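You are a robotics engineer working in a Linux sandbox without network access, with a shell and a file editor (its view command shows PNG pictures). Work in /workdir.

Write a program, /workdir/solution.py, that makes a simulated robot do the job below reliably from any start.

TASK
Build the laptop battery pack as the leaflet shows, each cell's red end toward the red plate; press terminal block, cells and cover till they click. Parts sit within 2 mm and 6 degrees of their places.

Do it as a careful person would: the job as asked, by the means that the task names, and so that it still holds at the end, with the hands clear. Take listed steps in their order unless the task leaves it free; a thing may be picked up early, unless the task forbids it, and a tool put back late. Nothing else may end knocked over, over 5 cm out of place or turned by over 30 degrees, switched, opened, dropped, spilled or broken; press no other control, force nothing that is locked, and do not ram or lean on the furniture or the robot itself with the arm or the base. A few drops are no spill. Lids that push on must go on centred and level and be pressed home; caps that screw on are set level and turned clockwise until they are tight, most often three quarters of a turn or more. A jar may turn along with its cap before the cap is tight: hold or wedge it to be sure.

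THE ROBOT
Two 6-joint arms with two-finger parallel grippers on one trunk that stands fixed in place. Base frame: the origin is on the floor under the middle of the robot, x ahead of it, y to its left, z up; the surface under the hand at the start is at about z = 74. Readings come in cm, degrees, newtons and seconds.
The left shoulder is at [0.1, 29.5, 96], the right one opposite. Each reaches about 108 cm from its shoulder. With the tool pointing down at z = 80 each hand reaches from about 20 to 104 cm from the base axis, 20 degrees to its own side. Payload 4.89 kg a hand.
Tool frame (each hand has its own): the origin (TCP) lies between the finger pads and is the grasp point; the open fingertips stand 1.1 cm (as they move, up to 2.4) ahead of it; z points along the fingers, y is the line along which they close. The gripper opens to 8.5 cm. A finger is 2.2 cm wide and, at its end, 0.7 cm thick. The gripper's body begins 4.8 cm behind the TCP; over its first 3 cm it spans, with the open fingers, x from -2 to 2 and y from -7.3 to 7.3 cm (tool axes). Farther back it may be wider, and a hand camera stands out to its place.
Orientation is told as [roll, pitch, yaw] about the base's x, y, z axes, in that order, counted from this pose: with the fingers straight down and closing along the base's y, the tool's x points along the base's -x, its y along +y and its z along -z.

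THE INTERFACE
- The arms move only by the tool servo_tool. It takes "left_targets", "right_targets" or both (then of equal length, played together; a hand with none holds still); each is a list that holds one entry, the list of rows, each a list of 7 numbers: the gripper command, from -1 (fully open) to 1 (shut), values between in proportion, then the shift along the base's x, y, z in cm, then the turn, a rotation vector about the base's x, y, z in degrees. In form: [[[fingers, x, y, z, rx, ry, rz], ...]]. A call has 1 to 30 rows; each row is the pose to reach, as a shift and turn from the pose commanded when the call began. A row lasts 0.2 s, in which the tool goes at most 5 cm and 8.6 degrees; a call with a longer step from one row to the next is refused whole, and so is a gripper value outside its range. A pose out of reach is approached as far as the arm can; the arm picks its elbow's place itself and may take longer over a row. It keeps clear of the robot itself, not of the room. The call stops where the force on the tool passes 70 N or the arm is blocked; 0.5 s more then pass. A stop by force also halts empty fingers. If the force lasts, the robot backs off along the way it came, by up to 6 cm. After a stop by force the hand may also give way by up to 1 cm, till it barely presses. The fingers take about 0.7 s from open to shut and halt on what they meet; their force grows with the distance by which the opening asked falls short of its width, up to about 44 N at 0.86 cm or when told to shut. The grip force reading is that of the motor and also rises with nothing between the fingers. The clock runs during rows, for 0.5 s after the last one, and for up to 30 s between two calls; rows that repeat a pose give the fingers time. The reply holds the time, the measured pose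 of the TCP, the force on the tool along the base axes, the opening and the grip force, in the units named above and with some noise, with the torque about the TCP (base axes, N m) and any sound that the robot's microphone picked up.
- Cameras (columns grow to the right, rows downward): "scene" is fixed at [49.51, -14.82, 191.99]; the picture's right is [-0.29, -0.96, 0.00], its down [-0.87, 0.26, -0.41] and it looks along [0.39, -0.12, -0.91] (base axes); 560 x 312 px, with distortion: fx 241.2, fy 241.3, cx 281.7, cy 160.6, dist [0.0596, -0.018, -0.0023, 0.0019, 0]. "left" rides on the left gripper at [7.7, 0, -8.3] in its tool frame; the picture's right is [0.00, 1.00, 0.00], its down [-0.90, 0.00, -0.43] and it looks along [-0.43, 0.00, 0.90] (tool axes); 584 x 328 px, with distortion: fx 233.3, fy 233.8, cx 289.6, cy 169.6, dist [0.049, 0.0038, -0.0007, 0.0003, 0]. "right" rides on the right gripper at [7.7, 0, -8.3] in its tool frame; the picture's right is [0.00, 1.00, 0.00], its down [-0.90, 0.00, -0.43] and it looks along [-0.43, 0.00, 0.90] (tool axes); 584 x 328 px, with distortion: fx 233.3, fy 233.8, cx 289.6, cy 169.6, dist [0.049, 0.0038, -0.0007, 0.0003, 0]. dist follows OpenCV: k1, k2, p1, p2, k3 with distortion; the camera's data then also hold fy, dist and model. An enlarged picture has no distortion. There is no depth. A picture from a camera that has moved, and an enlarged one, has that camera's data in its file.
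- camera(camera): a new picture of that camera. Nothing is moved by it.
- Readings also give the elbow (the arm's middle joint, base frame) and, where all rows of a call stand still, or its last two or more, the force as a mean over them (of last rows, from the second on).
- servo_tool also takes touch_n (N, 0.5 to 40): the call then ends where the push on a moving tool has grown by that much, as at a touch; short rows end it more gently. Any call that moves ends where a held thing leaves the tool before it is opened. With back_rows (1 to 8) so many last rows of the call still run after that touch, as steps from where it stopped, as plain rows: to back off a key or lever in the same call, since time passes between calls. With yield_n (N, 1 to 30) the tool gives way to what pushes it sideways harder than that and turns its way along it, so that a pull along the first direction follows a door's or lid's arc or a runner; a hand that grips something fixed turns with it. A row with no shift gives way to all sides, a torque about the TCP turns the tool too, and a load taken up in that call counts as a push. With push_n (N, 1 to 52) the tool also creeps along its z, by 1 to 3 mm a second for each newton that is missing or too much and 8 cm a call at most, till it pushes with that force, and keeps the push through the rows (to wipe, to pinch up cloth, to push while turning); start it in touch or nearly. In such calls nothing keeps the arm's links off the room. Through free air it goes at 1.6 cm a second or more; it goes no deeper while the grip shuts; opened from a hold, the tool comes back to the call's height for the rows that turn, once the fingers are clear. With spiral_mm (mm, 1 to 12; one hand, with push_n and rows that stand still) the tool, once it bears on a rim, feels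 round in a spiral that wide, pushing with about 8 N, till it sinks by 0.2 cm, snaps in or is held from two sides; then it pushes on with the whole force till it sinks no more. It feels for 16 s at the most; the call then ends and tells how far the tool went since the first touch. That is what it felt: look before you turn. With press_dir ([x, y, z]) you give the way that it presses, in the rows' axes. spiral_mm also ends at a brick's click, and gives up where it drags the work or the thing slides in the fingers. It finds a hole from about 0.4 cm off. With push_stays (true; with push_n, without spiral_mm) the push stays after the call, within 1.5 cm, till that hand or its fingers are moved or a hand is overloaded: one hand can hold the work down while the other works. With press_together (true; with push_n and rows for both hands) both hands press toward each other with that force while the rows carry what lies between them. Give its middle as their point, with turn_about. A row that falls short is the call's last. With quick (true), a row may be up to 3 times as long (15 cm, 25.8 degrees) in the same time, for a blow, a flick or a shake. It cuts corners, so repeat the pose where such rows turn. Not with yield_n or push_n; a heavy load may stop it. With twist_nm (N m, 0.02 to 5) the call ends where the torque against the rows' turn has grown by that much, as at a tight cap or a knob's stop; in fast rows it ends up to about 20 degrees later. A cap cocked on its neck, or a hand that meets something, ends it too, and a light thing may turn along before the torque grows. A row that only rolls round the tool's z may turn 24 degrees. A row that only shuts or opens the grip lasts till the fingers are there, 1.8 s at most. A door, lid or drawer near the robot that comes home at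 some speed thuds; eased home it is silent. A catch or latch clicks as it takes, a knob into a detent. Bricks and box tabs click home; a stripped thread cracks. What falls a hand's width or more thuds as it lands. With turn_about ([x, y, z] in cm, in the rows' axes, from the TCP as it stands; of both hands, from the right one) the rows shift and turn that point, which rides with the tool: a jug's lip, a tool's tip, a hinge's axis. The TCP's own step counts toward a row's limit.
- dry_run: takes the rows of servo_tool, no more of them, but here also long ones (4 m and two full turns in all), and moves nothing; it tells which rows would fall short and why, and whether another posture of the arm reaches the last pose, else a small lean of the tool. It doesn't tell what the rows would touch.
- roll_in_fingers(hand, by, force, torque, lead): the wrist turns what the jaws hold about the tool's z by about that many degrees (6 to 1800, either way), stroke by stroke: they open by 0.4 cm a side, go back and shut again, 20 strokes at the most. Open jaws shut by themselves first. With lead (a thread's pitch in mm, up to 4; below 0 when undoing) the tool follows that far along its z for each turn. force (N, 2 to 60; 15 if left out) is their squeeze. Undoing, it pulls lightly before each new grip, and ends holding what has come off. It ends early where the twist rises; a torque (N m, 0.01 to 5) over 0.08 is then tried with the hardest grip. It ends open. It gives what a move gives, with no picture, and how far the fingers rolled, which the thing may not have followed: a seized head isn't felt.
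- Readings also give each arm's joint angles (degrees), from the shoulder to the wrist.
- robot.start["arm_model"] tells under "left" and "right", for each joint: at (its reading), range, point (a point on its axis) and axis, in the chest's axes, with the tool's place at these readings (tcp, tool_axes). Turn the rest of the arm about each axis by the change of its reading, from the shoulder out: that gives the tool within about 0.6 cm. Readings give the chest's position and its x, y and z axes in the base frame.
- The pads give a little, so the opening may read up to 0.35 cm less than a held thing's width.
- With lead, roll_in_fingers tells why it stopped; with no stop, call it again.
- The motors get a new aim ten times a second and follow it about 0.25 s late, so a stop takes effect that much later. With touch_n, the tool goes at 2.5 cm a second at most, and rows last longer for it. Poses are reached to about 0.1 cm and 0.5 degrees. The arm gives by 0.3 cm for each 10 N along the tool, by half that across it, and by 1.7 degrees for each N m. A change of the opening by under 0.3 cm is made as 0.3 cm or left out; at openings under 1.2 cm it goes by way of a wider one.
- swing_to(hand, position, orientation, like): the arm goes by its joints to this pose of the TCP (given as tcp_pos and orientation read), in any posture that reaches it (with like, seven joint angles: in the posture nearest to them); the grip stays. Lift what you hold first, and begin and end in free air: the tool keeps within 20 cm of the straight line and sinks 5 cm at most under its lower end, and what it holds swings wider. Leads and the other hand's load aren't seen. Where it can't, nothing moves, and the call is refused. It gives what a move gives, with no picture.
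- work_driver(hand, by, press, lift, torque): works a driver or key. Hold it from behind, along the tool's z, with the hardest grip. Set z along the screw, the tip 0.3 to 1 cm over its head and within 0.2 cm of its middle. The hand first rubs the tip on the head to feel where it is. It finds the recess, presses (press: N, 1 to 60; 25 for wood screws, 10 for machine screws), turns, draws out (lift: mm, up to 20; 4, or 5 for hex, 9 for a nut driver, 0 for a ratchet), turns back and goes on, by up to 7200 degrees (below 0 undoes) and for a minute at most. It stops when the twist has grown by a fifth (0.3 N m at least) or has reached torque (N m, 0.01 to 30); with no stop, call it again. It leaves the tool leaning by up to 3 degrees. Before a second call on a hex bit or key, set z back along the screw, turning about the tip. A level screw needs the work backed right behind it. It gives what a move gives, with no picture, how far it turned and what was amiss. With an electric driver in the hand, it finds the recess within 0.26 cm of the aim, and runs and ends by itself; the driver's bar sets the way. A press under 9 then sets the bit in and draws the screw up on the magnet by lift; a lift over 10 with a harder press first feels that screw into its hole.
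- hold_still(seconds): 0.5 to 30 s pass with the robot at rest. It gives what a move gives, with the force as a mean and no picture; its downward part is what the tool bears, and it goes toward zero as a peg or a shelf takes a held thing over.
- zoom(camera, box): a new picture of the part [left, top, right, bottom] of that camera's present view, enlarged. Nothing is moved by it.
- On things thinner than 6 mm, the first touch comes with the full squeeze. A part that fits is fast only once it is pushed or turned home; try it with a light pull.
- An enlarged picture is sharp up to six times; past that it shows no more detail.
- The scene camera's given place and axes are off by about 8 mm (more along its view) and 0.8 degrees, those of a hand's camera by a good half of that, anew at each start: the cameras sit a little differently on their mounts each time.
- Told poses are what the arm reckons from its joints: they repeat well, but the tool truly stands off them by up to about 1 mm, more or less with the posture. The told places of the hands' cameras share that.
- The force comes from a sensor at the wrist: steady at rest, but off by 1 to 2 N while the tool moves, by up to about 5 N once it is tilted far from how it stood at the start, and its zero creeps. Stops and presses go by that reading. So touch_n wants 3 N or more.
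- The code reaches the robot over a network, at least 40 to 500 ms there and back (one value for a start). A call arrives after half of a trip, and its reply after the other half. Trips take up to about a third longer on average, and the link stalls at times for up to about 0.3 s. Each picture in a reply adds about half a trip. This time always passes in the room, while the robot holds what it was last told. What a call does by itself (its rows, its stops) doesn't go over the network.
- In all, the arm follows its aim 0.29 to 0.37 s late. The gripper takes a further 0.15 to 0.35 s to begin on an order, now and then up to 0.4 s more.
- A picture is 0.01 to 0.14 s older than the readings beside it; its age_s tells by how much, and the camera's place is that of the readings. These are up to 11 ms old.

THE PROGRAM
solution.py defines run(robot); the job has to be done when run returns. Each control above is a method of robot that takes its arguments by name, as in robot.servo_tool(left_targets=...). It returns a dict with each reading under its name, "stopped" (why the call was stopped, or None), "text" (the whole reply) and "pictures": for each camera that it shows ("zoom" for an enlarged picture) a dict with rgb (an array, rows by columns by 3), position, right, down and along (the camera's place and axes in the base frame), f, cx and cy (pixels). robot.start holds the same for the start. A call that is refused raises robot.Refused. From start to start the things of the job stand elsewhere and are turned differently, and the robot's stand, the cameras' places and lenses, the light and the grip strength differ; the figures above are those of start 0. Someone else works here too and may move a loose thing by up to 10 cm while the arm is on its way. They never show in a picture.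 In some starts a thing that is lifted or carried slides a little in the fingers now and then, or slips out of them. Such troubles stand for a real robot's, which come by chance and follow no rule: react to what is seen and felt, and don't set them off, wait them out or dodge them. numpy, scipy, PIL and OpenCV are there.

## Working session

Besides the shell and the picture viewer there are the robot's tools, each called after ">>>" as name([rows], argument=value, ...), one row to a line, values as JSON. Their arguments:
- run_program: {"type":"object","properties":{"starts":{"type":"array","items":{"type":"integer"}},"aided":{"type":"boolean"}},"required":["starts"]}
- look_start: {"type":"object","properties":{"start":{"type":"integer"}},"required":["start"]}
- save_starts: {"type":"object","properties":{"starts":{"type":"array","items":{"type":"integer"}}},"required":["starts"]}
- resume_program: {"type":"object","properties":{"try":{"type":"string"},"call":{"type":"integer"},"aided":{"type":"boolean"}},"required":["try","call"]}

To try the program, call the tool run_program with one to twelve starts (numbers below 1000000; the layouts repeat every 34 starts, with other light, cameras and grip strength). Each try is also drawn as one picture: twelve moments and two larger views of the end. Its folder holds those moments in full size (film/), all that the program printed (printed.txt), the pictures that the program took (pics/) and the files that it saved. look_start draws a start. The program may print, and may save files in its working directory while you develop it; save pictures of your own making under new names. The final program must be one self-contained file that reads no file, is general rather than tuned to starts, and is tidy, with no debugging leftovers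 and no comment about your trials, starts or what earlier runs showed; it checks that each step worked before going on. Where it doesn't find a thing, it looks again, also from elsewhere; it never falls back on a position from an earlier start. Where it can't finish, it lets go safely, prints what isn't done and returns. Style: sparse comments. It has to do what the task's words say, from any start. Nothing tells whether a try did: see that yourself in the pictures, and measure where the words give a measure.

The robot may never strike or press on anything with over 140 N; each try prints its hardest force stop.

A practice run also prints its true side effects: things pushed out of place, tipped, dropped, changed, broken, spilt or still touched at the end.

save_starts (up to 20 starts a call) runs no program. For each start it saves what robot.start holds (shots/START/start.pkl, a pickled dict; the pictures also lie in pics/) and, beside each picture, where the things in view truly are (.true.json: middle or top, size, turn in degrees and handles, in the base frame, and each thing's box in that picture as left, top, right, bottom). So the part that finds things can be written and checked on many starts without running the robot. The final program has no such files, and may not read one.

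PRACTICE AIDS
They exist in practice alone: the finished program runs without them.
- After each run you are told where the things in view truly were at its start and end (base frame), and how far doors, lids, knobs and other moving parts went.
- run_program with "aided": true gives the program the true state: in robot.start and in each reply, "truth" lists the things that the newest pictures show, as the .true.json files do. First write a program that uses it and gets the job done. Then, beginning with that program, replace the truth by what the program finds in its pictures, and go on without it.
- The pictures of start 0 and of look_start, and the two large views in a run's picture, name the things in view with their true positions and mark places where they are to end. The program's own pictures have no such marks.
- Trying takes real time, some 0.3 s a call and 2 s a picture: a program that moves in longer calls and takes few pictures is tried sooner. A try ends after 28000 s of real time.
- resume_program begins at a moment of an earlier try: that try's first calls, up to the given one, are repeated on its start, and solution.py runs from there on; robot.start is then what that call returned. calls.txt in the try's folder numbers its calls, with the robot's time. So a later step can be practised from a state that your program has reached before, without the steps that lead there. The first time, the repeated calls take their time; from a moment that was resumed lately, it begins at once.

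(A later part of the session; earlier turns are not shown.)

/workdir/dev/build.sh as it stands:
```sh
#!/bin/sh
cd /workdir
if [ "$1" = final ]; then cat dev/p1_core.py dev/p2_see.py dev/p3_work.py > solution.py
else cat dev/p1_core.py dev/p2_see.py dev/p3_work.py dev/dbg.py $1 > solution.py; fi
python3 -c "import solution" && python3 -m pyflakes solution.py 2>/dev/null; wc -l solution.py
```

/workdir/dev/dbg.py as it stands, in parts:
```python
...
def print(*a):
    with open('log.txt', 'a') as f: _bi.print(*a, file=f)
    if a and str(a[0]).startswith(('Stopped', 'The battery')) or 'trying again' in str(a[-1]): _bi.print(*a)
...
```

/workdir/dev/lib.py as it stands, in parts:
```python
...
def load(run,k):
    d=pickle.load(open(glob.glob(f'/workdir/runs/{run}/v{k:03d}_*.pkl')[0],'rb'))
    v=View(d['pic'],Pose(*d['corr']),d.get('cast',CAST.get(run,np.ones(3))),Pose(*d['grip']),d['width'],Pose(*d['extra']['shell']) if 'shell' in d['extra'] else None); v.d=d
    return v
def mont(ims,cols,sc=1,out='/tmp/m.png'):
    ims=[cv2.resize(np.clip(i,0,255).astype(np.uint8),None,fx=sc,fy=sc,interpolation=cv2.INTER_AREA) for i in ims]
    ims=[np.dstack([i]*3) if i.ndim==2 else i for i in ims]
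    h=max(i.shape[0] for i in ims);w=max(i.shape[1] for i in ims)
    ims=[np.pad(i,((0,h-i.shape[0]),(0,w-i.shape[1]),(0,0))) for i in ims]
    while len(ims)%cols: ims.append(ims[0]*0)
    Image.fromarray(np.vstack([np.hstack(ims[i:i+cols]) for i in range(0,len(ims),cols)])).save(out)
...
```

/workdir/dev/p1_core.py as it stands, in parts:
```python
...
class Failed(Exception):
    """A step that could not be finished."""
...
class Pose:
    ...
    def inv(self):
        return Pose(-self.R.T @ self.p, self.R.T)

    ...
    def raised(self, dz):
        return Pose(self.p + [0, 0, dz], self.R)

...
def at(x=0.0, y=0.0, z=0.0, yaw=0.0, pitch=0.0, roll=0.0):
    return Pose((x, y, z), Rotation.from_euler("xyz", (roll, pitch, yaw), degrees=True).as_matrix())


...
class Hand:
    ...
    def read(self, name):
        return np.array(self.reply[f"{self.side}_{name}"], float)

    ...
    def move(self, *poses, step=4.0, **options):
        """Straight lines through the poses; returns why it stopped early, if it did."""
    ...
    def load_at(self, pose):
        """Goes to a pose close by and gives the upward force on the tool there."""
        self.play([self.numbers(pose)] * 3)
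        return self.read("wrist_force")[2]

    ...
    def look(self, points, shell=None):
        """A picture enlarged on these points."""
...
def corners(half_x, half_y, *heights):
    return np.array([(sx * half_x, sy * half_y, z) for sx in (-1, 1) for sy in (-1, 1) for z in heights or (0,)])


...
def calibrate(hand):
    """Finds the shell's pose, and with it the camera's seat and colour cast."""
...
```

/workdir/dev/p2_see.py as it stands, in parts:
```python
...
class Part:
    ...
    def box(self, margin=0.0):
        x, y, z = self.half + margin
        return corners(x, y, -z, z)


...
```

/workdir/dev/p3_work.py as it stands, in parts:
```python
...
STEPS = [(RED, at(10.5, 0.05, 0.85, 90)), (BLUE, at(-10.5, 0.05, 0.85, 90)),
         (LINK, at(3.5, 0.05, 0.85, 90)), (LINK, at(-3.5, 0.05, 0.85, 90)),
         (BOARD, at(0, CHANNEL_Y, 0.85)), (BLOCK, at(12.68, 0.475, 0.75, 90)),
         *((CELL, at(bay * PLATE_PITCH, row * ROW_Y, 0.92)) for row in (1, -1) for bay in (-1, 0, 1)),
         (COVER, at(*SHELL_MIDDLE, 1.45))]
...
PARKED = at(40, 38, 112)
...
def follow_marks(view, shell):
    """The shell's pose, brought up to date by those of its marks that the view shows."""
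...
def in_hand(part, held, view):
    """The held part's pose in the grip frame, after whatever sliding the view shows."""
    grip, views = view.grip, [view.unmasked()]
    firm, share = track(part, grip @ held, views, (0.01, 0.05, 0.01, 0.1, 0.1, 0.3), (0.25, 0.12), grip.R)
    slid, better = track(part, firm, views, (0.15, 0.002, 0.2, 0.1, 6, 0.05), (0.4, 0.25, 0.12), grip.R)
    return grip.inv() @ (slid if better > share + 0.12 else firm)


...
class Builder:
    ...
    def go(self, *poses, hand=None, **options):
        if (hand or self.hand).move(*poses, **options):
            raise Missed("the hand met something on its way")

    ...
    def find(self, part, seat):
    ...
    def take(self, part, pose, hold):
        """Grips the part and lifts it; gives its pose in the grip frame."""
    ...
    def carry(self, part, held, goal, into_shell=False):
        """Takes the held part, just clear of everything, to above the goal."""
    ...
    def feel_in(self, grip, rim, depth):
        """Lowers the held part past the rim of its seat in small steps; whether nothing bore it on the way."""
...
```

```bash
cd /workdir; awk '/===== 3/{p=1} /===== 4/{p=0} p' runs/021_start15/log.txt | grep -v survey| cut -c1-150 | head -60; awk '/===== 4/{p=1} /===== 5/{p=0} p' runs/021_start9/log.txt | grep -v survey| cut -c1-150 | head -60
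```

```text
[226 v34] ===== 3 link plate
[228 v35]  rec1 (-16.57 -13.46 0.57 | 22.8 -13.0 68.5) 0.85 true-est [-0.13 -0.49  0.29] yaw 7.4 tilt 0
[231 v36]  rec2 (-16.22 -13.73 0.72 | 0.0 -0.1 76.3) 0.71 true-est [-0.04 -0.13 -0.1 ] yaw -0.3 tilt 0
[235 v37]  rec3 (-16.21 -13.74 0.72 | -0.6 -0.2 76.1) 0.76 true-est [-0.04 -0.13 -0.1 ] yaw -0.2 tilt 0
[235 v37]  hold (0.00 0.00 2.55 | 0.0 0.0 0.0) open 1.74 fit yaw -14
[245 v37]  taken 0.41
      route [-16. -14.] [-13.  -7.] [-4. -6.] [-4.  0.]
[248 v37]  ! FORCED DROP at (-13.06 -7.09 6.05 | 0.0 -0.2 90.0)
the link plate slipped out of the fingers - trying again
[280 v42]  rec1 (-13.30 -9.37 -0.08 | -84.7 6.6 106.1) 0.93 true-est [-0.01  0.2  -0.02] yaw 60.8 tilt 93
[282 v43]  rec2 (-13.38 -9.35 -0.22 | -86.9 5.5 105.7) 0.92 true-est [-0.07  0.06 -0.07] yaw 61.2 tilt 93
[285 v44]  rec3 (-13.38 -9.36 -0.21 | -86.9 5.6 105.7) 0.93 true-est [-0.07  0.07 -0.07] yaw 61.3 tilt 93
[285 v44]  hold (-0.71 -2.27 0.00 | 90.0 0.0 0.0) open 3.10 stand yaw 16
      press 3 z 1.90 [ 0.4 -0.9  3.5] [0.04 0.11 0.02]
      ! force right [-0.2 -0.4  5. ] [0.   0.   0.01] (62.33 -8.81 76.84 | 3.1 5.9 15.9)
      ! [294] stopped in row 4 (right hand): the held thing left the tool; the commanded pose is now the measured one []
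the link plate slipped out of the fingers - trying again
[326 v49]  rec1 (-13.40 -9.31 -0.05 | -84.9 6.8 108.6) 0.92 true-est [-0.07  0.24  0.  ] yaw 58.4 tilt 94
[329 v50]  rec2 (-13.51 -9.29 -0.24 | -86.8 5.4 107.9) 0.92 true-est [-0.15  0.05 -0.08] yaw 59.0 tilt 94
[331 v51]  rec3 (-13.51 -9.28 -0.26 | -89.6 3.8 108.5) 0.94 true-est [-0.15  0.03 -0.07] yaw 58.4 tilt 94
[331 v51]  hold (-0.71 -2.27 -0.00 | 90.0 0.0 0.0) open 3.10 stand yaw 19
      press 3 z 2.01 [ 0.5 -0.7  3.3] [0.02 0.1  0.03]
the link plate was not gripped - trying again
[375 v56]  rec1 (-13.56 -9.14 -0.13 | -87.2 7.0 111.2) 0.96 true-est [-0.02  0.26  0.04] yaw 80.8 tilt 91
[377 v57]  rec2 (-13.63 -9.12 -0.26 | -90.0 3.7 111.1) 0.94 true-est [-0.09  0.12 -0.  ] yaw 80.9 tilt 91
[380 v58]  rec3 (-13.64 -9.12 -0.26 | -89.6 4.7 110.8) 0.95 true-est [-0.09  0.12 -0.02] yaw 81.2 tilt 91
[380 v58]  hold (-0.71 -2.27 0.00 | 90.0 0.0 0.0) open 3.10 stand yaw 21
      press 3 z 2.02 [ 0.4 -0.6  3.9] [0.04 0.14 0.01]
      ! force right [-0.6  1.   5.6] [-0.01  0.04  0.  ] (62.46 -8.49 76.90 | 0.7 4.6 21.1)
the link plate was not gripped - trying again
[425 v63]  rec1 (-13.80 -9.10 -0.46 | -89.6 0.4 111.7) 0.85 true-est [-0.14  0.12 -0.06] yaw 0.3 tilt 90
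[427 v64]  rec2 (-13.84 -9.08 -0.51 | 90.0 0.1 111.4) 0.91 true-est [-0.17 -0.07  0.09] yaw 0.5 tilt 90
[429 v65]  rec3 (-13.84 -9.08 -0.51 | -90.0 -0.4 111.7) 0.91 true-est [-0.17  0.07 -0.09] yaw 0.2 tilt 90
[429 v65]  hold (-0.71 -2.35 0.00 | 90.0 -0.0 0.0) open 3.10 stand yaw 22
      press 3 z 2.10 [ 0.2 -0.1  3.4] [-0.01  0.11  0.02]
      ! force right [-1.3  2.6  5.1] [ 0.06  0.21 -0.02] (62.29 -8.32 76.93 | 0.1 -0.2 21.6)
the link plate was not gripped - trying again
[472 v70]  rec1 (-13.80 -9.12 -0.43 | -89.6 0.0 111.6) 0.85 true-est [-0.12  0.15 -0.07] yaw 0.4 tilt 90
[474 v71]  rec2 (-13.84 -9.09 -0.48 | 90.0 0.0 111.7) 0.84 true-est [-0.16 -0.1   0.09] yaw 0.2 tilt 90
[479 v72]  rec3 (-13.84 -9.09 -0.47 | 89.6 0.0 111.6) 0.89 true-est [-0.16 -0.11  0.09] yaw 0.3 tilt 90
[479 v72]  hold (-0.00 2.10 0.00 | -90.0 -90.0 0.0) open 5.58 aside yaw -68
[483 v72]  ! early touch 0.96 [0.2 0.5 1.9] [-0.05  0.12  0.  ]
      press 3 z 2.29 [-0.1  0.3  3.3] [-0.05  0.09  0.  ]
the link plate was not gripped - trying again
[518 v77]  rec1 (-13.80 -9.09 -0.44 | -89.7 0.3 111.6) 0.85 true-est [-0.15  0.14 -0.06] yaw 0.4 tilt 90
[520 v78]  rec2 (-13.83 -9.08 -0.48 | 90.0 0.1 111.4) 0.87 true-est [-0.17 -0.1   0.08] yaw 0.5 tilt 90
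[523 v79]  rec3 (-13.83 -9.08 -0.48 | 89.9 0.1 111.5) 0.90 true-est [-0.17 -0.1   0.08] yaw 0.5 tilt 90
[523 v79]  hold (1.37 2.55 0.00 | -90.0 -0.0 -25.0) open 3.10 aside yaw 21
[530 v79]  taken 1.77
[541 v79]  aside (-16.50 -3.75 -0.46 | 90.0 0.0 180.0)
[548 v80]  rec1 (-16.44 -3.72 -0.41 | -87.3 -2.3 178.2) 0.76 true-est [-0.06  0.17  0.07] yaw 34.7 tilt 90
[552 v81]  rec2 (-16.45 -3.74 -0.46 | 89.9 -0.3 178.9) 0.83 true-est [-0.06 -0.12 -0.06] yaw 34.0 tilt 90
[554 v82]  rec3 (-16.46 -3.73 -0.45 | 90.0 -0.2 179.2) 0.84 true-est [-0.07 -0.13 -0.07] yaw 33.7 tilt 90
[554 v82]  hold (0.71 2.28 0.00 | 90.0 0.0 180.0) open 3.10 stand yaw -91
[562 v82]  taken 1.77
[571 v83]  inhand (0.03 0.16 0.01 | -0.0 0.0 1.3) true-est [-0.06 -0.26  0.06] yaw -85.1 tilt 88
[571 v83]  left grasp True 0.41 [-3.3  1.2  1.2] (66.88 -3.04 82.22 | -56.0 0.4 53.4) (66.94 -3.00 82.26 | -56.2 0.2 53.3) [ 22.4  49.8   0.  106.4 21
[593 v83]  stood (0.34 0.00 -2.62 | 0.0 0.1 -0.0) 0.41
      route [-17.  -3.] [-9. -7.] [-4. -6.] [-4.  0.]
[607 v84]  inhand (0.07 0.07 0.16 | -0.0 -0.3 0.3) true-est [-0.06 -0.07 -0.19] yaw -0.3 tilt 180
[330 v48] ===== 4 protection board
[332 v49]  rec1 (-19.36 -11.62 0.69 | 0.0 0.3 105.5) 0.70 true-est [ 0.04  0.03 -0.07] yaw -0.5 tilt 0
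[335 v50]  rec2 (-19.34 -11.63 0.70 | -0.2 -0.1 105.2) 0.77 true-est [ 0.05  0.04 -0.08] yaw -0.3 tilt 0
[339 v51]  rec3 (-19.34 -11.64 0.70 | -0.2 0.0 105.2) 0.75 true-est [ 0.06  0.04 -0.08] yaw -0.2 tilt 0
[339 v51]  hold (0.00 0.00 2.54 | 0.0 0.0 0.0) open 1.58 fit yaw 15
[348 v51]  taken 0.32
      route [-19. -12.] [-20.   3.] [0. 6.] [0. 3.]
[350 v51]  ! FORCED DROP at (-19.80 0.08 6.05 | -0.2 0.0 105.2)
the protection board slipped out of the fingers - trying again
[382 v56]  rec1 (-19.07 -8.21 -0.53 | 89.9 0.2 104.6) 0.79 true-est [0.05 0.55 0.3 ] yaw 2.4 tilt 90
[385 v57]  rec2 (-18.84 -8.13 -0.05 | 88.8 4.9 106.8) 0.69 true-est [0.01 0.08 0.06] yaw 0.1 tilt 90
[389 v58]  rec3 (-18.82 -8.14 -0.07 | 90.0 4.5 106.8) 0.76 true-est [0.03 0.09 0.04] yaw 0.1 tilt 90
[389 v58]  hold (0.00 2.35 0.00 | -90.0 0.0 0.0) open 3.10 stand yaw 17
      press 3 z 2.61 [0.2 0.  2.7] [-0.05  0.1   0.03]
the protection board was not gripped - trying again
[432 v63]  rec1 (-18.92 -8.17 -0.20 | 85.6 3.2 105.9) 0.63 true-est [0.06 0.12 0.06] yaw 1.1 tilt 90
[435 v64]  rec2 (-18.86 -8.12 -0.06 | 86.7 5.0 106.9) 0.70 true-est [ 0.04 -0.01 -0.03] yaw 0.1 tilt 90
[439 v65]  rec3 (-18.83 -8.12 -0.08 | -90.0 4.5 106.7) 0.77 true-est [ 0.04 -0.    0.05] yaw 0.2 tilt 90
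[439 v65]  hold (-0.94 -2.35 0.00 | 90.0 0.0 0.0) open 3.10 stand yaw 17
      press 3 z 2.65 [-0.1 -0.3  4.6] [-0.04  0.13  0.03]
the protection board was not gripped - trying again
[477 v70]  rec1 (-19.00 -9.04 -0.55 | 89.9 0.1 104.3) 0.62 true-est [0.92 0.47 0.24] yaw 2.7 tilt 90
[480 v71]  rec2 (-18.93 -8.15 -0.01 | 89.8 5.0 106.6) 0.65 true-est [ 0.08 -0.06 -0.04] yaw 0.3 tilt 90
[484 v72]  rec3 (-18.95 -8.15 0.01 | 88.5 5.2 106.5) 0.76 true-est [ 0.08 -0.08 -0.03] yaw 0.4 tilt 90
[484 v72]  hold (1.87 2.35 0.00 | -90.0 0.0 0.0) open 3.10 stand yaw 17
[494 v72]  taken 1.68
[500 v73]  inhand (0.08 -0.09 -0.03 | 0.0 -0.1 0.8) true-est [-0.05  0.1   0.07] yaw -0.3 tilt 89
[500 v73]  left grasp True 0.37 [-1.7  0.3 -0.3] (56.49 -7.94 83.95 | -54.0 0.4 45.5) (56.50 -7.94 84.03 | -53.8 0.1 45.4) [ 29.6  43.7   0.  114.9 21
[521 v73]  stood (0.29 0.00 -2.59 | 0.0 -0.0 -0.0) 0.32
      route [-11. -17.] [-19.   3.] [0. 6.] [0. 3.]
[539 v74]  inhand (-0.00 -0.04 -0.00 | -0.0 0.0 0.4) true-est [-0.08  0.09  0.09] yaw -0.3 tilt 180
[542 v74]  ! early touch 1.01 [0.5 0.4 0.9] [-0.07  0.04  0.02]
      ! [551] stopped in row 3 (right hand): it sank and bears again, or is held from two sides; the commanded pose is now the measured one ['the righ
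[551 v74]  lower True (0.13 -0.13 -0.19 | 0.3 -2.3 0.4) [0.  0.5 1.1]
      marks 7 (0.10 -0.07 0.00 | 0.0 0.0 -0.1) [array([1.05, 0.5 , 0.52])]
[556 v75]  sits True (-0.01 -0.02 -0.00 | 0.0 0.0 0.1) 0.96 true-est [ 0.05  0.05 -0.03] yaw 0.1 tilt 180
```

```bash
cd /workdir; for d in runs/01[89]_start* runs/02*_start*; do echo "${d##*/}: $(awk '/===== 5/{p=1} /===== 6/{p=0} p' $d/log.txt | grep -E 'inhand|lower|pressed|snap|miss|press 26' | tail -6 | sed 's/\[[0-9]* v[0-9]*\]//; s/true-est.*yaw/yaw/; s/  */ /g; s/! \[[0-9]*\]//' | tr '\n' ';' | cut -c1-260)"; done
cat > /tmp/a.py <<'E'
exec(open('/workdir/dev/lib.py').read())
ims=[load('021_start18',k).rgb for k in (55,56)]+[load('021_start13',k).rgb for k in (61,62)]
mont(ims,2,1.0)
E
python3 /tmp/a.py
```

```text
018_start10:  inhand (-0.04 0.14 -0.02 | -1.2 0.0 -0.0) yaw 0.1 tilt 1; lower True (-0.17 0.21 0.17 | -0.2 0.4 -0.0) [-0.3 -0.8 1.4]; press 26 z 4.09 [-7.5 1.1 24.8] [ 0.03 0.1 -0.02]; pressed 0.20; pressed 0.15;
018_start16:  inhand (0.01 -0.00 -0.00 | -0.0 0.0 -0.0) yaw 0.2 tilt 1; lower True (0.03 -0.03 0.06 | -0.1 -0.0 0.4) [0.2 0. 1.5];  ['heard: snap']; press 26 z 3.77 [-6.9 -0.7 26. ] [0.05 0.3 0. ]; pressed -0.12;
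018_start19:  inhand (-0.02 -0.01 0.01 | 0.0 -0.0 -0.0) yaw 0.1 tilt 1; lower True (-0.03 0.03 0.10 | 0.3 -0.4 0.0) [0.4 0.4 0.8];  ['heard: snap']; press 26 z 3.78 [-7.5 0.3 26.4] [-0.08 0.25 -0.01]; pressed -0.11;
018_start4:  inhand (0.03 -0.00 -0.00 | -0.0 0.0 -0.1) yaw 0.2 tilt 0; lower True (-0.03 0.04 0.08 | -0.2 -0.2 -0.1) [-0.2 0.3 1. ];  ['heard: snap']; press 26 z 3.76 [-5.4 -0.5 25. ] [-0.01 0.14 0.04]; pressed -0.13;
018_start6:  inhand (0.02 0.01 -0.00 | 0.0 -0.0 -0.0) yaw 0.1 tilt 1; lower True (0.06 -0.15 0.07 | 0.9 0.0 0.4) [1.2 0. 1.6];  ['heard: snap']; press 26 z 3.75 [-2.8 1. 26.6] [-0.07 0.17 0.02]; pressed -0.14;
018_start8:  inhand (-0.04 0.00 -0.00 | -0.0 -0.0 -0.1) yaw 0.1 tilt 1; lower True (0.02 0.03 0.14 | 0.0 0.1 0.0) [0. 0.1 1.7];  ['heard: snap']; press 26 z 3.74 [-6.6 -0.2 25.9] [ 0.03 0.27 -0.01]; pressed -0.15;
019_start6: 
020_start0:  inhand (-0.08 -0.10 -0.03 | -1.3 -0.0 -0.1) yaw -0.0 tilt 1; lower True (-0.02 -0.02 0.32 | 0.0 0.4 -0.4) [-0.2 -0.9 0.8]; press 26 z 4.10 [-4.6 -1.7 24.7] [0.17 0.17 0.04]; pressed 0.21; pressed 0.18;
020_start11:  inhand (-0.06 -0.00 0.00 | -0.0 -0.0 -0.1) yaw -1.1 tilt 1; feel_in miss; lower True (-0.01 0.02 0.08 | 0.1 0.2 -0.3) [ 0.2 -1. 0. ];  ['heard: snap']; press 26 z 3.76 [-7.3 -0.5 27.3] [0.12 0.33 0.01]; pressed -0.13;
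020_start12:  inhand (-0.08 -0.01 0.00 | -0.0 0.0 0.1) yaw -0.2 tilt 1; lower True (0.07 -0.01 0.09 | -0.4 -0.1 -0.2) [ 0. -1.1 0.2];  ['heard: snap']; press 26 z 3.76 [-5.7 -0.2 24. ] [ 0.04 0.18 -0.01]; pressed -0.13;
020_start14: 
020_start15:  inhand (0.03 0.02 0.01 | -0.0 -0.0 0.0) yaw -0.1 tilt 0;  ['heard: snap']; press 26 z 3.74 [-4.6 -0.7 26.8] [-0.05 0.22 0.02]; pressed -0.15;
020_start17:  inhand (-0.04 0.00 0.00 | -0.0 0.0 0.1) yaw -0.1 tilt 1; feel_in miss; lower True (0.04 -0.07 0.12 | 0.2 0.2 0.1) [-0.5 -0.1 1.3];  ['heard: snap']; press 26 z 3.78 [-5.8 0.5 25.9] [0.08 0. 0.01]; pressed -0.11;
020_start5:  inhand (0.01 -0.01 -0.01 | -0.0 0.0 -0.0) yaw -0.1 tilt 1; lower True (-0.00 -0.02 0.07 | 0.0 0.0 0.0) [0.6 0.6 2.3];  ['heard: snap']; press 26 z 3.77 [-4.6 0.6 27.2] [0.03 0.2 0.04]; pressed -0.12;
020_start9: 
021_start1:  inhand (-0.06 -0.02 -0.01 | -0.0 -0.0 0.0) yaw 0.2 tilt 1; lower True (-0.01 0.05 0.11 | -0.1 0.2 -0.1) [-0.2 -0.5 0.6];  ['heard: snap']; press 26 z 3.75 [-4.1 -0.5 24.8] [0.01 0.08 0.01]; pressed -0.14;
021_start12:  inhand (-0.03 -0.01 0.00 | -0.0 -0.0 -0.0) yaw -0.1 tilt 1; lower True (-0.02 -0.02 0.04 | 0.2 -0.2 0.2) [0.3 0.9 0. ];  ['heard: snap']; press 26 z 3.77 [-4.4 0.1 25.8] [0.01 0.19 0.03]; pressed -0.12;
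021_start13:  inhand (-0.01 -0.05 0.08 | -4.7 0.0 -0.0) yaw 0.2 tilt 0;
021_start14:  inhand (-0.02 0.09 -0.07 | -2.4 0.0 0.0) yaw 0.4 tilt 2; lower True (-0.00 -0.05 0.07 | -0.1 -0.1 0.4) [ 0.5 -0.4 0.4];  ['heard: snap']; press 26 z 3.75 [-6. 0. 26.3] [-0.05 0.1 0.04]; pressed -0.14;
021_start15:  inhand (-0.00 -0.01 -0.01 | -0.0 0.0 -0.0) yaw 0.0 tilt 1; inhand (-0.01 -0.01 0.01 | -0.0 -0.0 -0.0) yaw -0.1 tilt 0; lower True (0.03 -0.02 0.08 | 0.0 0.1 0.1) [0.5 0.6 2.9];  ['heard: snap']; press 26 z 3.75 [-3.1 -0.4 26.7] [-0.07 0.17 0.03]; pressed -0.1
021_start18:  inhand (-0.01 -0.02 0.01 | 0.0 -0.0 -0.0) yaw 1.0 tilt 1; lower True (-0.04 -0.01 0.36 | 0.1 0.3 -0.0) [0.3 0.1 1.2]; press 26 z 4.10 [-6.7 1.3 27.2] [0.04 0.15 0. ]; pressed 0.21; pressed 0.19;
021_start2:  inhand (-0.05 0.01 0.00 | -0.0 0.0 -0.0) yaw 0.1 tilt 0;  ['heard: snap']; press 26 z 3.75 [-4.7 0.7 26.2] [0.05 0.2 0.01]; pressed -0.14;
021_start9:  inhand (-0.05 0.01 0.00 | 0.0 -0.0 0.0) yaw -0.0 tilt 1; lower True (0.01 0.02 0.07 | -0.0 -0.2 0.1) [-0.1 0.1 1. ];  ['heard: snap']; press 26 z 3.74 [-5.1 0. 26.3] [-0.11 0.11 0.04]; pressed -0.15;awk: fatal: cannot open file `runs/019_start6/log.txt' for reading: No such file or directory
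```

View /tmp/m.png

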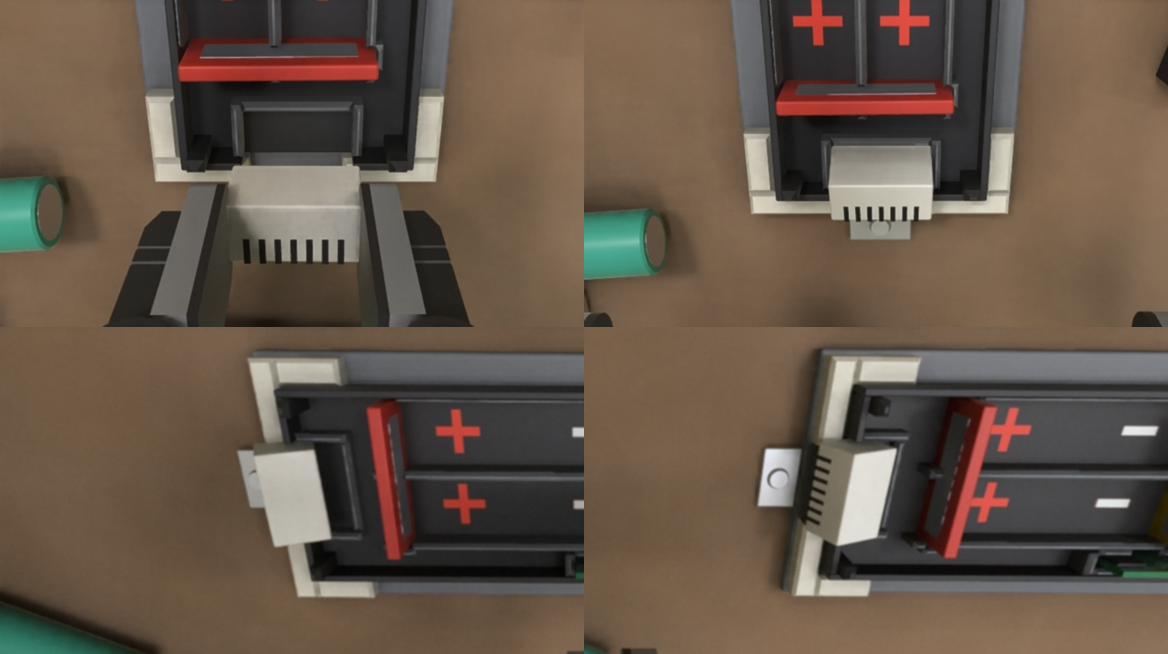

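```bash
cd /workdir; for d in runs/018_start* runs/020_start*; do echo "${d##*/}: snaps $(grep -c 'heard: snap' $d/log.txt) pressed: $(grep 'pressed' $d/log.txt | sed 's/.*pressed //' | tr '\n' ' ')"; done
cat > /tmp/a.py <<'E'
exec(open('/workdir/dev/lib.py').read())
import re
for d in sorted(glob.glob('/workdir/runs/018_start*')+glob.glob('/workdir/runs/02*_start*')):
    run=d.split('/')[-1]; L=open(d+'/log.txt').read()
    if '===== 5' not in L: continue
    seg=L.split('===== 5')[1].split('===== 6')[0]
    m=re.findall(r'v(\d+)\]  lower True \((\S+) (\S+) (\S+) ',seg); s=re.findall(r'v(\d+)\]  sits',seg)
    if not m or not s: continue
    out=run
    for k in (int(m[-1][0]),int(s[-1])):
        v=load(run,k); T=v.d['truth']; sh=Pose(*v.d['extra']['shell'])
        ts=[t for t in T if 'shell' in t['name']]; tb=[t for t in T if 'terminal' in t['name']]
        if not ts or not tb: out+=' -'; continue
        S=at(*ts[0]['centre'],ts[0]['yaw'])@at(-1,-.475,0)
        out+=' | true %s est-shell %s'%((S.inv()@tb[0]['centre'])[:2],(sh.inv()@S.p)[:2])
    print(out, m[-1][1:])
print(tb,ts)
E
python3 /tmp/a.py; cat dev/x_probe.py
```

```text
018_start10: snaps 7 pressed: 0.20 0.15 -0.18 -0.19 -0.14 -0.20 -0.19 -0.15 -0.11 -0.14 -0.12 
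018_start16: snaps 8 pressed: -0.12 -0.16 -0.13 -0.17 -0.16 -0.16 -0.15 -0.09 -0.12 -0.11 
018_start19: snaps 8 pressed: -0.11 -0.14 -0.14 -0.15 -0.14 -0.13 -0.14 -0.07 -0.09 -0.08 
018_start4: snaps 8 pressed: -0.13 -0.16 -0.15 -0.14 -0.17 -0.16 -0.18 -0.08 -0.12 -0.10 
018_start6: snaps 8 pressed: -0.14 -0.14 -0.17 -0.14 -0.18 -0.18 -0.18 -0.11 -0.13 -0.10 
018_start8: snaps 8 pressed: -0.15 -0.18 -0.18 -0.16 -0.20 -0.19 -0.16 -0.10 -0.12 -0.13 
020_start0: snaps 7 pressed: 0.21 0.18 -0.16 -0.17 -0.16 -0.16 -0.18 -0.18 -0.11 -0.14 -0.11 
020_start11: snaps 8 pressed: -0.13 -0.15 -0.15 -0.17 -0.14 -0.14 -0.13 -0.08 -0.10 -0.12 
020_start12: snaps 7 pressed: -0.13 -0.19 -0.19 -0.16 -0.17 -0.19 -0.18 
020_start14: snaps 0 pressed: 
020_start15: snaps 5 pressed: -0.15 -0.17 -0.14 -0.19 -0.17 
020_start17: snaps 8 pressed: -0.11 -0.14 -0.14 -0.15 -0.13 -0.13 -0.17 -0.09 -0.11 -0.11 
020_start5: snaps 8 pressed: -0.12 -0.17 -0.12 -0.17 -0.17 -0.15 -0.19 -0.10 -0.11 -0.13 
020_start9: snaps 0 pressed: 
018_start10 | true [12.7   0.57] est-shell [-0.03 -0.06] | true [12.9   0.47] est-shell [-0.03 -0.06] ('-0.17', '0.21', '0.17')
018_start16 | true [12.7   0.47] est-shell [-0.02 -0.04] | true [12.7   0.57] est-shell [-0.02 -0.04] ('0.03', '-0.03', '0.06')
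018_start19 | true [12.8   0.47] est-shell [-0.15 -0.08] | true [12.8   0.57] est-shell [-0.15 -0.08] ('-0.03', '0.03', '0.10')
018_start4 | true [12.7   0.57] est-shell [ 0.07 -0.08] | true [12.7   0.47] est-shell [0.07 0.02] ('-0.03', '0.04', '0.08')
018_start6 | true [12.6   0.57] est-shell [ 0.01 -0.08] | true [12.7   0.47] est-shell [ 0.01 -0.18] ('0.06', '-0.15', '0.07')
018_start8 | true [12.7   0.37] est-shell [0.03 0.06] | true [12.8   0.57] est-shell [0.03 0.06] ('0.02', '0.03', '0.14')
020_start0 | true [12.8   0.37] est-shell [-0.02  0.  ] | true [12.8   0.57] est-shell [-0.02 -0.1 ] ('-0.02', '-0.02', '0.32')
020_start11 | true [12.7   0.47] est-shell [-0.08 -0.02] | true [12.7   0.57] est-shell [-0.08  0.08] ('-0.01', '0.02', '0.08')
020_start12 | true [12.8   0.38] est-shell [-0.03  0.08] | true [12.8   0.48] est-shell [-0.03  0.08] ('0.07', '-0.01', '0.09')
020_start17 | true [12.7   0.38] est-shell [0.05 0.07] | true [12.8   0.47] est-shell [-0.05  0.07] ('0.04', '-0.07', '0.12')
020_start5 | true [12.7   0.47] est-shell [-0.04 -0.07] | true [12.7   0.47] est-shell [-0.04 -0.07] ('-0.00', '-0.02', '0.07')
021_start1 | true [12.7   0.47] est-shell [-0.01  0.03] | true [12.7   0.47] est-shell [-0.01  0.03] ('-0.01', '0.05', '0.11')
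021_start12 | true [12.7   0.48] est-shell [ 0.02 -0.01] | true [12.7   0.48] est-shell [-0.08  0.09] ('-0.02', '-0.02', '0.04')
021_start14 | true [12.6   0.37] est-shell [ 0.03 -0.01] | true [12.8   0.47] est-shell [-0.07  0.09] ('-0.00', '-0.05', '0.07')
021_start15 | true [12.6   0.37] est-shell [ 0.15 -0.04] | true [12.7   0.47] est-shell [ 0.05 -0.04] ('0.03', '-0.02', '0.08')
021_start18 | true [12.7   0.48] est-shell [0.05 0.07] | true [12.8   0.48] est-shell [0.05 0.07] ('-0.04', '-0.01', '0.36')
021_start9 | true [12.7   0.47] est-shell [0.05 0.03] | true [12.7   0.47] est-shell [-0.05  0.13] ('0.01', '0.02', '0.07')
[{'name': 'white terminal block', 'centre': [77.5, -34.7, 75.4], 'size': [1.3, 2.6, 1.5], 'yaw': -90.0, 'tilt': 0, 'foot_top_z': [74.7, 76.2]}] [{'name': 'battery pack shell', 'centre': [77.5, -23.0, 75.2], 'size': [24.8, 5.6, 1.7], 'yaw': -90.0, 'tilt': 0, 'foot_top_z': [74.4, 76.1]}]


_lower = Builder.lower
def _probe(self, part, grip):
    hand = self.hand
    k = len(self.done)
    if (part is BLOCK or k in (6, 7, 8, 10)) and k not in EXTRA.setdefault('probed', set()):
        EXTRA['probed'].add(k)
        top = 0.8 if part is BLOCK else 1.69
        hand.follow_reading()
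        self.go(grip.raised(hand.aim[2] - grip.p[2]), grip.raised(top + 0.6), step=1.5)
        hand.play([hand.aim] * 3)
        f0, t0 = hand.read("wrist_force"), hand.read("ft_torque")
        offs = [(d, 0) for d in (0, -.06, .06, -.12, .12, -.18, .18, -.26, .26)]
        if part is BLOCK:
            offs += [(0, d) for d in (-.06, .06, -.12, .12, -.18, .18, -.26, .26)]
        for dx, dy in offs:
            g = Pose(grip.p + self.shell.R @ (dx, dy, 0), grip.R)
            self.go(g.raised(top + 0.5))
            out = []
            for h in (top - 0.03, top - 0.14, top - 0.25):
                hand.play([hand.numbers(g.raised(h))] * 3)
                f = hand.read("wrist_force") - f0
                out.append(f[2])
                if f[2] > 2.2:
                    break
            print('   PROBE', k, '%.2f %.2f' % (dx, dy), self.shell.R.T @ (hand.pose.p - grip.p), np.round(out, 1), self.shell.R.T @ f, self.shell.R.T @ (hand.read("ft_torque") - t0))
            self.go(g.raised(top + 0.5))
    return _lower(self, part, grip)
Builder.lower = _probe
```

```bash
cd /workdir; cat > dev/x_probe.py <<'E'


def _build(self):
    hand = self.hand
    self.helper.move(PARKED)
    hand.move(at(*hand.aim[:2], 112))
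    self.shell = calibrate(hand)
    part, seat = STEPS[5]
    seat = at(12.75, 0.475, 0.75, 90)
    pose, hold = self.find(part, seat)
    held = self.take(part, pose, hold)
    hover = self.carry(part, held, self.shell @ seat, into_shell=True)
    dy = None
    for dx in (0, 0.07, -0.07, 0.14, -0.14, 0.21, -0.21, 0.28, -0.28):
        view = hand.look(np.r_[hand.pose @ held @ part.box(0.6), self.shell @ seat @ corners(3, 3)])
        held, self.shell = in_hand(part, held, view), follow_marks(view, self.shell)
        grip = self.shell @ seat @ held.inv()
        for shift in (0, -0.05, 0.05, -0.11, 0.11):
            g = Pose(grip.p + self.shell.R @ (dx, shift, 0), grip.R)
            self.go(g.raised(1.4), step=1.5)
            if self.feel_in(g, 0.8, 0.6):
                break
        f0, t0, out = hand.read("wrist_force"), hand.read("ft_torque"), []
        for h in np.arange(0.5, -0.11, -0.1):
            hand.load_at(g.raised(h))
            f = self.shell.R.T @ (hand.read("wrist_force") - f0)
            out.append('%.2f:%.1f/%.1f' % (hand.pose.p[2] - g.p[2], f[2], f[0]))
            if f[2] > 3.5:
                break
        print('PROBE dx %.2f real %.2f' % (dx, (self.shell.R.T @ (hand.pose.p - grip.p))[0]), ' '.join(out))
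        self.go(g.raised(1.4), hover @ held.inv(), step=1.0)
    raise Failed("probe")
Builder.build = _build
E
dev/build.sh dev/x_probe.py
```

```text
1604 solution.py
```

>>> run_program(starts=[18,0,10])

```text
start 18: the program ran to its end; ended at 320 s after 204 calls; force stops 0; side effects: none; picture: runs/022_start18/film.png
truly, at the start (base frame, cm): blue minus plate middle [53.1, -17.2, 75.4], turned -84.0 degrees; yellow link plate middle [53.7, -23.6, 75.4], turned -84.0 degrees; yellow link plate middle [52.7, -14.0, 75.4], turned -84.0 degrees; red plus plate middle [53.4, -20.4, 75.4], turned -84.0 degrees; protection board middle [52.4, -10.8, 75.3], turned 6.0 degrees; white terminal block middle [70.0, -13.8, 74.7], turned -1.0 degrees; lithium cell middle [44.3, -26.6, 74.9], turned 50.0 degrees; lithium cell middle [41.9, -41.0, 74.9], turned -72.0 degrees; lithium cell middle [69.7, -55.6, 74.9], turned -148.0 degrees; lithium cell middle [53.1, -47.0, 75.4], turned -176.0 degrees; lithium cell middle [61.5, -52.5, 74.9], turned 176.0 degrees; lithium cell middle [53.6, -31.7, 74.9], turned 132.0 degrees; battery pack cover middle [75.4, -31.0, 74.6], turned 77.0 degrees; slotted parts stand middle [53.1, -17.2, 74.5], turned -84.0 degrees; cell cradle middle [49.4, -45.4, 74.5], turned -90.0 degrees; wireless card middle [28.0, -83.0, 90.1], turned -83.0 degrees
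truly, at the end (base frame, cm): blue minus plate middle [53.1, -17.2, 75.4], turned -84.0 degrees; yellow link plate middle [53.7, -23.6, 75.4], turned -84.0 degrees; yellow link plate middle [52.7, -14.0, 75.4], turned -84.0 degrees; red plus plate middle [53.4, -20.4, 75.4], turned -84.0 degrees; protection board middle [52.4, -10.8, 75.3], turned 6.0 degrees; white terminal block middle [69.8, -46.7, 74.7], turned -90.0 degrees; lithium cell middle [44.3, -26.6, 74.9], turned 50.0 degrees; lithium cell middle [41.9, -41.0, 74.9], turned -72.0 degrees; lithium cell middle [69.7, -55.6, 74.9], turned -148.0 degrees; lithium cell middle [53.1, -47.0, 75.4], turned -176.0 degrees; lithium cell middle [61.5, -52.5, 74.9], turned 176.0 degrees; lithium cell middle [53.6, -31.7, 74.9], turned 132.0 degrees; battery pack cover middle [75.4, -31.0, 74.6], turned 77.0 degrees; battery pack shell middle [62.5, -33.1, 75.2], turned -90.0 degrees; cell cradle middle [49.4, -45.4, 74.5], turned -90.0 degrees; battery leaflet middle [93.4, -31.1, 87.3], turned -93.0 degrees
Stopped: probe. Not fitted: plus plate, minus plate, link plate, link plate, protection board, terminal block, cell, cell, cell, cell, cell, cell, cover

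start 0: the program ran to its end; ended at 360 s after 225 calls; force stops 0; side effects: none; picture: runs/022_start0/film.png
truly, at the start (base frame, cm): blue minus plate middle [73.9, -8.3, 75.4], turned -87.0 degrees; yellow link plate middle [74.2, -14.7, 75.4], turned -87.0 degrees; yellow link plate middle [73.8, -5.1, 75.4], turned -87.0 degrees; red plus plate middle [74.1, -11.5, 75.4], turned -87.0 degrees; protection board middle [73.7, -1.9, 75.3], turned 3.0 degrees; white terminal block middle [76.5, 3.9, 74.7], turned -22.0 degrees; lithium cell middle [62.2, -39.7, 74.9], turned 87.0 degrees; lithium cell middle [70.8, -22.1, 74.9], turned 50.0 degrees; lithium cell middle [71.0, -36.4, 75.4], turned 6.0 degrees; lithium cell middle [92.5, -44.0, 74.9], turned -167.0 degrees; lithium cell middle [73.6, -58.1, 74.9], turned -32.0 degrees; lithium cell middle [76.7, -42.4, 75.3], turned -173.0 degrees; battery pack cover middle [92.0, -15.5, 74.6], turned -91.0 degrees; laptop drive middle [32.0, -60.0, 90.3], turned -83.0 degrees; wireless card middle [48.0, -73.0, 90.1], turned -83.0 degrees; cell cradle middle [71.2, -38.0, 74.5], turned -84.0 degrees
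truly, at the end (base frame, cm): blue minus plate middle [73.9, -8.3, 75.4], turned -87.0 degrees; yellow link plate middle [74.2, -14.7, 75.4], turned -87.0 degrees; yellow link plate middle [73.8, -5.1, 75.4], turned -87.0 degrees; red plus plate middle [74.1, -11.5, 75.4], turned -87.0 degrees; protection board middle [73.7, -1.9, 75.3], turned 3.0 degrees; white terminal block middle [83.6, -40.7, 74.7], turned -90.0 degrees; lithium cell middle [62.2, -39.7, 74.9], turned 87.0 degrees; lithium cell middle [70.8, -22.1, 74.9], turned 50.0 degrees; lithium cell middle [71.0, -36.4, 75.4], turned 6.0 degrees; lithium cell middle [92.5, -44.0, 74.9], turned -167.0 degrees; lithium cell middle [73.6, -58.1, 74.9], turned -32.0 degrees; lithium cell middle [76.7, -42.4, 75.3], turned -173.0 degrees; battery pack cover middle [92.0, -15.5, 74.6], turned -91.0 degrees; cell cradle middle [71.2, -38.0, 74.5], turned -84.0 degrees; battery pack shell middle [82.6, -23.1, 75.2], turned -90.0 degrees; battery leaflet middle [111.2, -24.5, 87.3], turned -86.0 degrees
Stopped: probe. Not fitted: plus plate, minus plate, link plate, link plate, protection board, terminal block, cell, cell, cell, cell, cell, cell, cover

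start 10: the program crashed; ended at 221 s after 136 calls; force stops 0; side effects: none; picture: runs/022_start10/film.png
truly, at the start (base frame, cm): blue minus plate middle [53.2, -15.9, 75.4], turned -86.0 degrees; yellow link plate middle [53.6, -22.3, 75.4], turned -86.0 degrees; yellow link plate middle [53.0, -12.7, 75.4], turned -86.0 degrees; red plus plate middle [53.4, -19.1, 75.4], turned -86.0 degrees; protection board middle [52.8, -9.5, 75.3], turned 4.0 degrees; white terminal block middle [71.6, -50.9, 74.7], turned 138.0 degrees; lithium cell middle [53.6, -63.9, 74.9], turned 118.0 degrees; lithium cell middle [46.4, -22.1, 74.9], turned -94.0 degrees; lithium cell middle [68.9, -58.3, 74.9], turned 45.0 degrees; lithium cell middle [51.9, -39.9, 75.2], turned -176.0 degrees; lithium cell middle [51.0, -31.0, 74.9], turned -35.0 degrees; lithium cell middle [49.7, -55.1, 74.9], turned 114.0 degrees; battery pack cover middle [78.5, -33.9, 74.6], turned -87.0 degrees; cell cradle middle [58.1, -45.8, 74.5], turned -92.0 degrees; slotted parts stand middle [53.2, -15.9, 74.5], turned -86.0 degrees; battery pack shell middle [67.5, -33.0, 75.2], turned -90.0 degrees
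truly, at the end (base frame, cm): blue minus plate middle [53.2, -15.9, 75.4], turned -86.0 degrees; yellow link plate middle [53.6, -22.3, 75.4], turned -86.0 degrees; yellow link plate middle [53.0, -12.7, 75.4], turned -86.0 degrees; red plus plate middle [53.4, -19.1, 75.4], turned -86.0 degrees; protection board middle [52.8, -9.5, 75.3], turned 4.0 degrees; white terminal block middle [67.5, -44.7, 75.5], turned -90.0 degrees; lithium cell middle [53.6, -63.9, 74.9], turned 118.0 degrees; lithium cell middle [46.4, -22.1, 74.9], turned -94.0 degrees; lithium cell middle [51.9, -39.9, 75.2], turned -176.0 degrees; lithium cell middle [51.0, -31.0, 74.9], turned -35.0 degrees; lithium cell middle [49.7, -55.1, 74.9], turned 114.0 degrees; battery pack cover middle [78.5, -33.9, 74.6], turned -87.0 degrees; cell cradle middle [58.1, -45.8, 74.5], turned -92.0 degrees; battery pack shell middle [67.5, -33.0, 75.2], turned -90.0 degrees; slotted parts stand middle [53.2, -15.9, 74.5], turned -86.0 degrees; battery leaflet middle [99.5, -31.7, 87.3], turned -93.0 degrees
Traceback (most recent call last):
  File "solution.py", line 1482, in run
    builder.build()
    ~~~~~~~~~~~~~^^
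  File "solution.py", line 1592, in _build
    if self.feel_in(g, 0.8, 0.6):
       ~~~~~~~~~~~~^^^^^^^^^^^^^
  File "solution.py", line 1536, in new
    r = old(*a, **k)
  File "solution.py", line 1310, in feel_in
    if self.hand.load_at(grip.raised(height)) - free > 2.2:
       ~~~~~~~~~~~~~~~~~^^^^^^^^^^^^^^^^^^^^^
  File "solution.py", line 298, in load_at
    self.play([self.numbers(pose)] * 3)
    ~~~~~~~~~^^^^^^^^^^^^^^^^^^^^^^^^^^
  File "solution.py", line 1568, in _play
    r = _pl(self, aims, **o)
  File "solution.py", line 264, in play
    raise Dropped
<run_path>.Dropped
```

```bash
cd /workdir; for s in 18 0 10; do echo == $s; grep -E "PROBE|inhand|miss|!" runs/022_start$s/log.txt | sed 's/true-est.*//' | cut -c1-150; done
```

```text
== 18
[47 v10]  ! early touch 0.98 [ 0.2 -0.1  0.6] [ 0.02  0.01 -0.01]
[113 v17]  inhand (-0.03 -0.01 0.00 | -0.0 -0.0 -0.1) 
PROBE dx 0.00 real -0.00 0.53:-0.1/-0.3 0.42:-0.1/0.1 0.30:-0.4/-0.0 0.21:-0.1/0.3 0.10:-0.1/-0.1 -0.00:0.7/-0.0 -0.01:2.7/-0.1
[132 v18]  inhand (0.01 -0.01 0.01 | -0.0 -0.0 -0.0) 
PROBE dx 0.07 real 0.09 0.52:-0.1/-0.2 0.41:0.2/-0.0 0.30:0.1/-0.1 0.21:0.2/0.2 0.12:0.4/-0.4 0.04:1.0/-0.4 0.03:2.8/-0.1
[151 v19]  inhand (-0.00 -0.01 0.01 | -0.0 -0.0 -0.1) 
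PROBE dx -0.07 real -0.06 0.49:0.3/-0.2 0.39:0.4/-0.5 0.38:2.9/-0.2 0.38:5.4/-0.4
[166 v20]  inhand (-0.03 0.00 0.00 | -0.0 -0.0 -0.0) 
[176 v20]  feel_in miss
[183 v20]  feel_in miss
[192 v20]  feel_in miss
[200 v20]  feel_in miss
[208 v20]  feel_in miss
PROBE dx 0.14 real 0.13 0.75:8.3/-0.6
[211 v21]  inhand (0.01 -0.01 0.00 | -0.0 -0.0 -0.0) 
PROBE dx -0.14 real -0.12 0.44:0.3/0.0 0.38:1.6/0.1 0.38:3.2/-0.1 0.38:5.5/-0.4
[226 v22]  inhand (0.01 0.00 -0.00 | -0.0 0.0 0.0) 
[234 v22]  feel_in miss
[241 v22]  feel_in miss
PROBE dx 0.21 real 0.16 0.40:0.0/0.3 0.29:0.2/0.0 0.21:0.5/-1.9 0.18:2.1/-0.7 0.16:4.5/-1.7
[258 v23]  inhand (0.00 -0.01 0.01 | -0.0 -0.0 -0.0) 
PROBE dx -0.21 real -0.23 0.39:0.7/0.0 0.39:2.7/-0.2 0.39:5.2/-0.3
[272 v24]  inhand (-0.02 0.00 -0.00 | -0.0 -0.0 -0.0) 
[279 v24]  feel_in miss
PROBE dx 0.28 real 0.31 0.37:0.3/-0.2 0.30:0.9/-0.2 0.30:3.0/-0.5 0.29:5.3/-0.3
[294 v25]  inhand (-0.00 0.00 -0.00 | -0.0 -0.0 -0.0) 
PROBE dx -0.28 real -0.26 0.38:1.9/-0.1 0.38:2.9/0.1 0.38:5.3/0.0
== 0
[49 v10]  ! early touch 0.92 [0.3 0.1 0.8] [0.02 0.03 0.01]
[116 v17]  inhand (-0.05 -0.01 0.00 | -0.0 -0.0 0.0) 
PROBE dx 0.00 real -0.01 0.57:-0.2/-0.2 0.36:-0.2/-0.2 0.28:0.2/-0.0 0.16:0.1/0.1 0.08:0.4/-0.0 0.07:2.6/-0.0 0.07:4.6/-0.0
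[136 v18]  inhand (0.01 -0.01 0.01 | -0.0 -0.0 -0.0) 
[146 v18]  feel_in miss
PROBE dx 0.07 real 0.06 0.49:0.2/0.1 0.41:-0.3/-0.3 0.31:-0.2/-0.2 0.22:0.0/-0.4 0.12:0.0/-0.0 0.09:2.0/-0.0 0.09:4.5/0.1
[166 v19]  inhand (-0.01 -0.01 0.01 | -0.0 -0.0 -0.0) 
[174 v19]  feel_in miss
[182 v19]  feel_in miss
[190 v19]  feel_in miss
[198 v19]  feel_in miss
[206 v19]  feel_in miss
PROBE dx -0.07 real -0.03 0.82:7.9/-0.2
[209 v20]  inhand (-0.02 0.00 -0.00 | -0.0 -0.0 -0.0) 
[218 v20]  feel_in miss
[226 v20]  feel_in miss
[232 v20]  feel_in miss
PROBE dx 0.14 real 0.10 0.41:-0.2/0.2 0.30:-0.1/0.4 0.26:0.6/-0.7 0.12:0.1/-2.6 0.11:1.6/-2.6 0.10:3.9/-0.6
[251 v21]  inhand (-0.00 0.00 -0.00 | -0.0 -0.0 0.0) 
PROBE dx -0.14 real -0.13 0.44:0.2/-0.1 0.43:2.6/0.3 0.43:4.6/0.3
[265 v22]  inhand (0.04 -0.01 0.00 | -0.0 -0.0 0.0) 
PROBE dx 0.21 real 0.12 0.38:-0.3/0.0 0.29:-0.2/-0.7 0.27:1.4/-2.7 0.09:1.7/-2.4 0.09:2.9/-3.9 0.08:4.0/-3.5
[284 v23]  inhand (-0.01 0.00 -0.00 | -0.0 -0.0 -0.0) 
PROBE dx -0.21 real -0.23 0.41:0.2/0.0 0.40:2.6/0.1 0.40:4.8/-0.0
[299 v24]  inhand (-0.03 -0.00 0.00 | -0.0 -0.0 0.0) 
[306 v24]  feel_in miss
[312 v24]  feel_in miss
[319 v24]  feel_in miss
[326 v24]  feel_in miss
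[332 v24]  feel_in miss
PROBE dx 0.28 real 0.28 0.79:7.9/0.1
[335 v25]  inhand (-0.01 0.01 -0.00 | 0.0 -0.0 0.0) 
PROBE dx -0.28 real -0.29 0.43:1.3/0.0 0.43:4.4/0.3
== 10
[47 v10]  ! early touch 0.93 [0.3 0.4 0.5] [-0.03  0.07 -0.01]
[110 v17]  inhand (0.02 0.00 0.00 | 0.0 0.0 -0.0) 
[116 v17]  feel_in miss
[122 v17]  feel_in miss
[128 v17]  feel_in miss
[134 v17]  feel_in miss
PROBE dx 0.00 real -0.00 0.49:-0.1/0.4 0.38:-0.1/0.1 0.28:-0.2/0.2 0.15:0.4/-0.1 0.13:2.4/-0.0 0.12:5.0/-0.0
[151 v18]  inhand (-0.00 -0.01 -0.01 | -0.0 0.0 -0.0) 
[157 v18]  feel_in miss
[165 v18]  feel_in miss
[171 v18]  feel_in miss
[177 v18]  feel_in miss
[183 v18]  feel_in miss
PROBE dx 0.07 real 0.05 0.46:0.4/-0.7 0.33:0.5/-0.6 0.23:0.6/-0.2 0.15:1.4/-0.8 0.14:3.3/-0.4 0.13:5.4/-0.7
[192 v19]  inhand (0.02 -0.01 -0.00 | 0.0 0.0 -0.0) 
[198 v19]  feel_in miss
[204 v19]  feel_in miss
[210 v19]  feel_in miss
[216 v19]  feel_in miss
      ! [221] stopped in row 3 (right hand): the held thing left the tool; the commanded pose is now the measured one []
```

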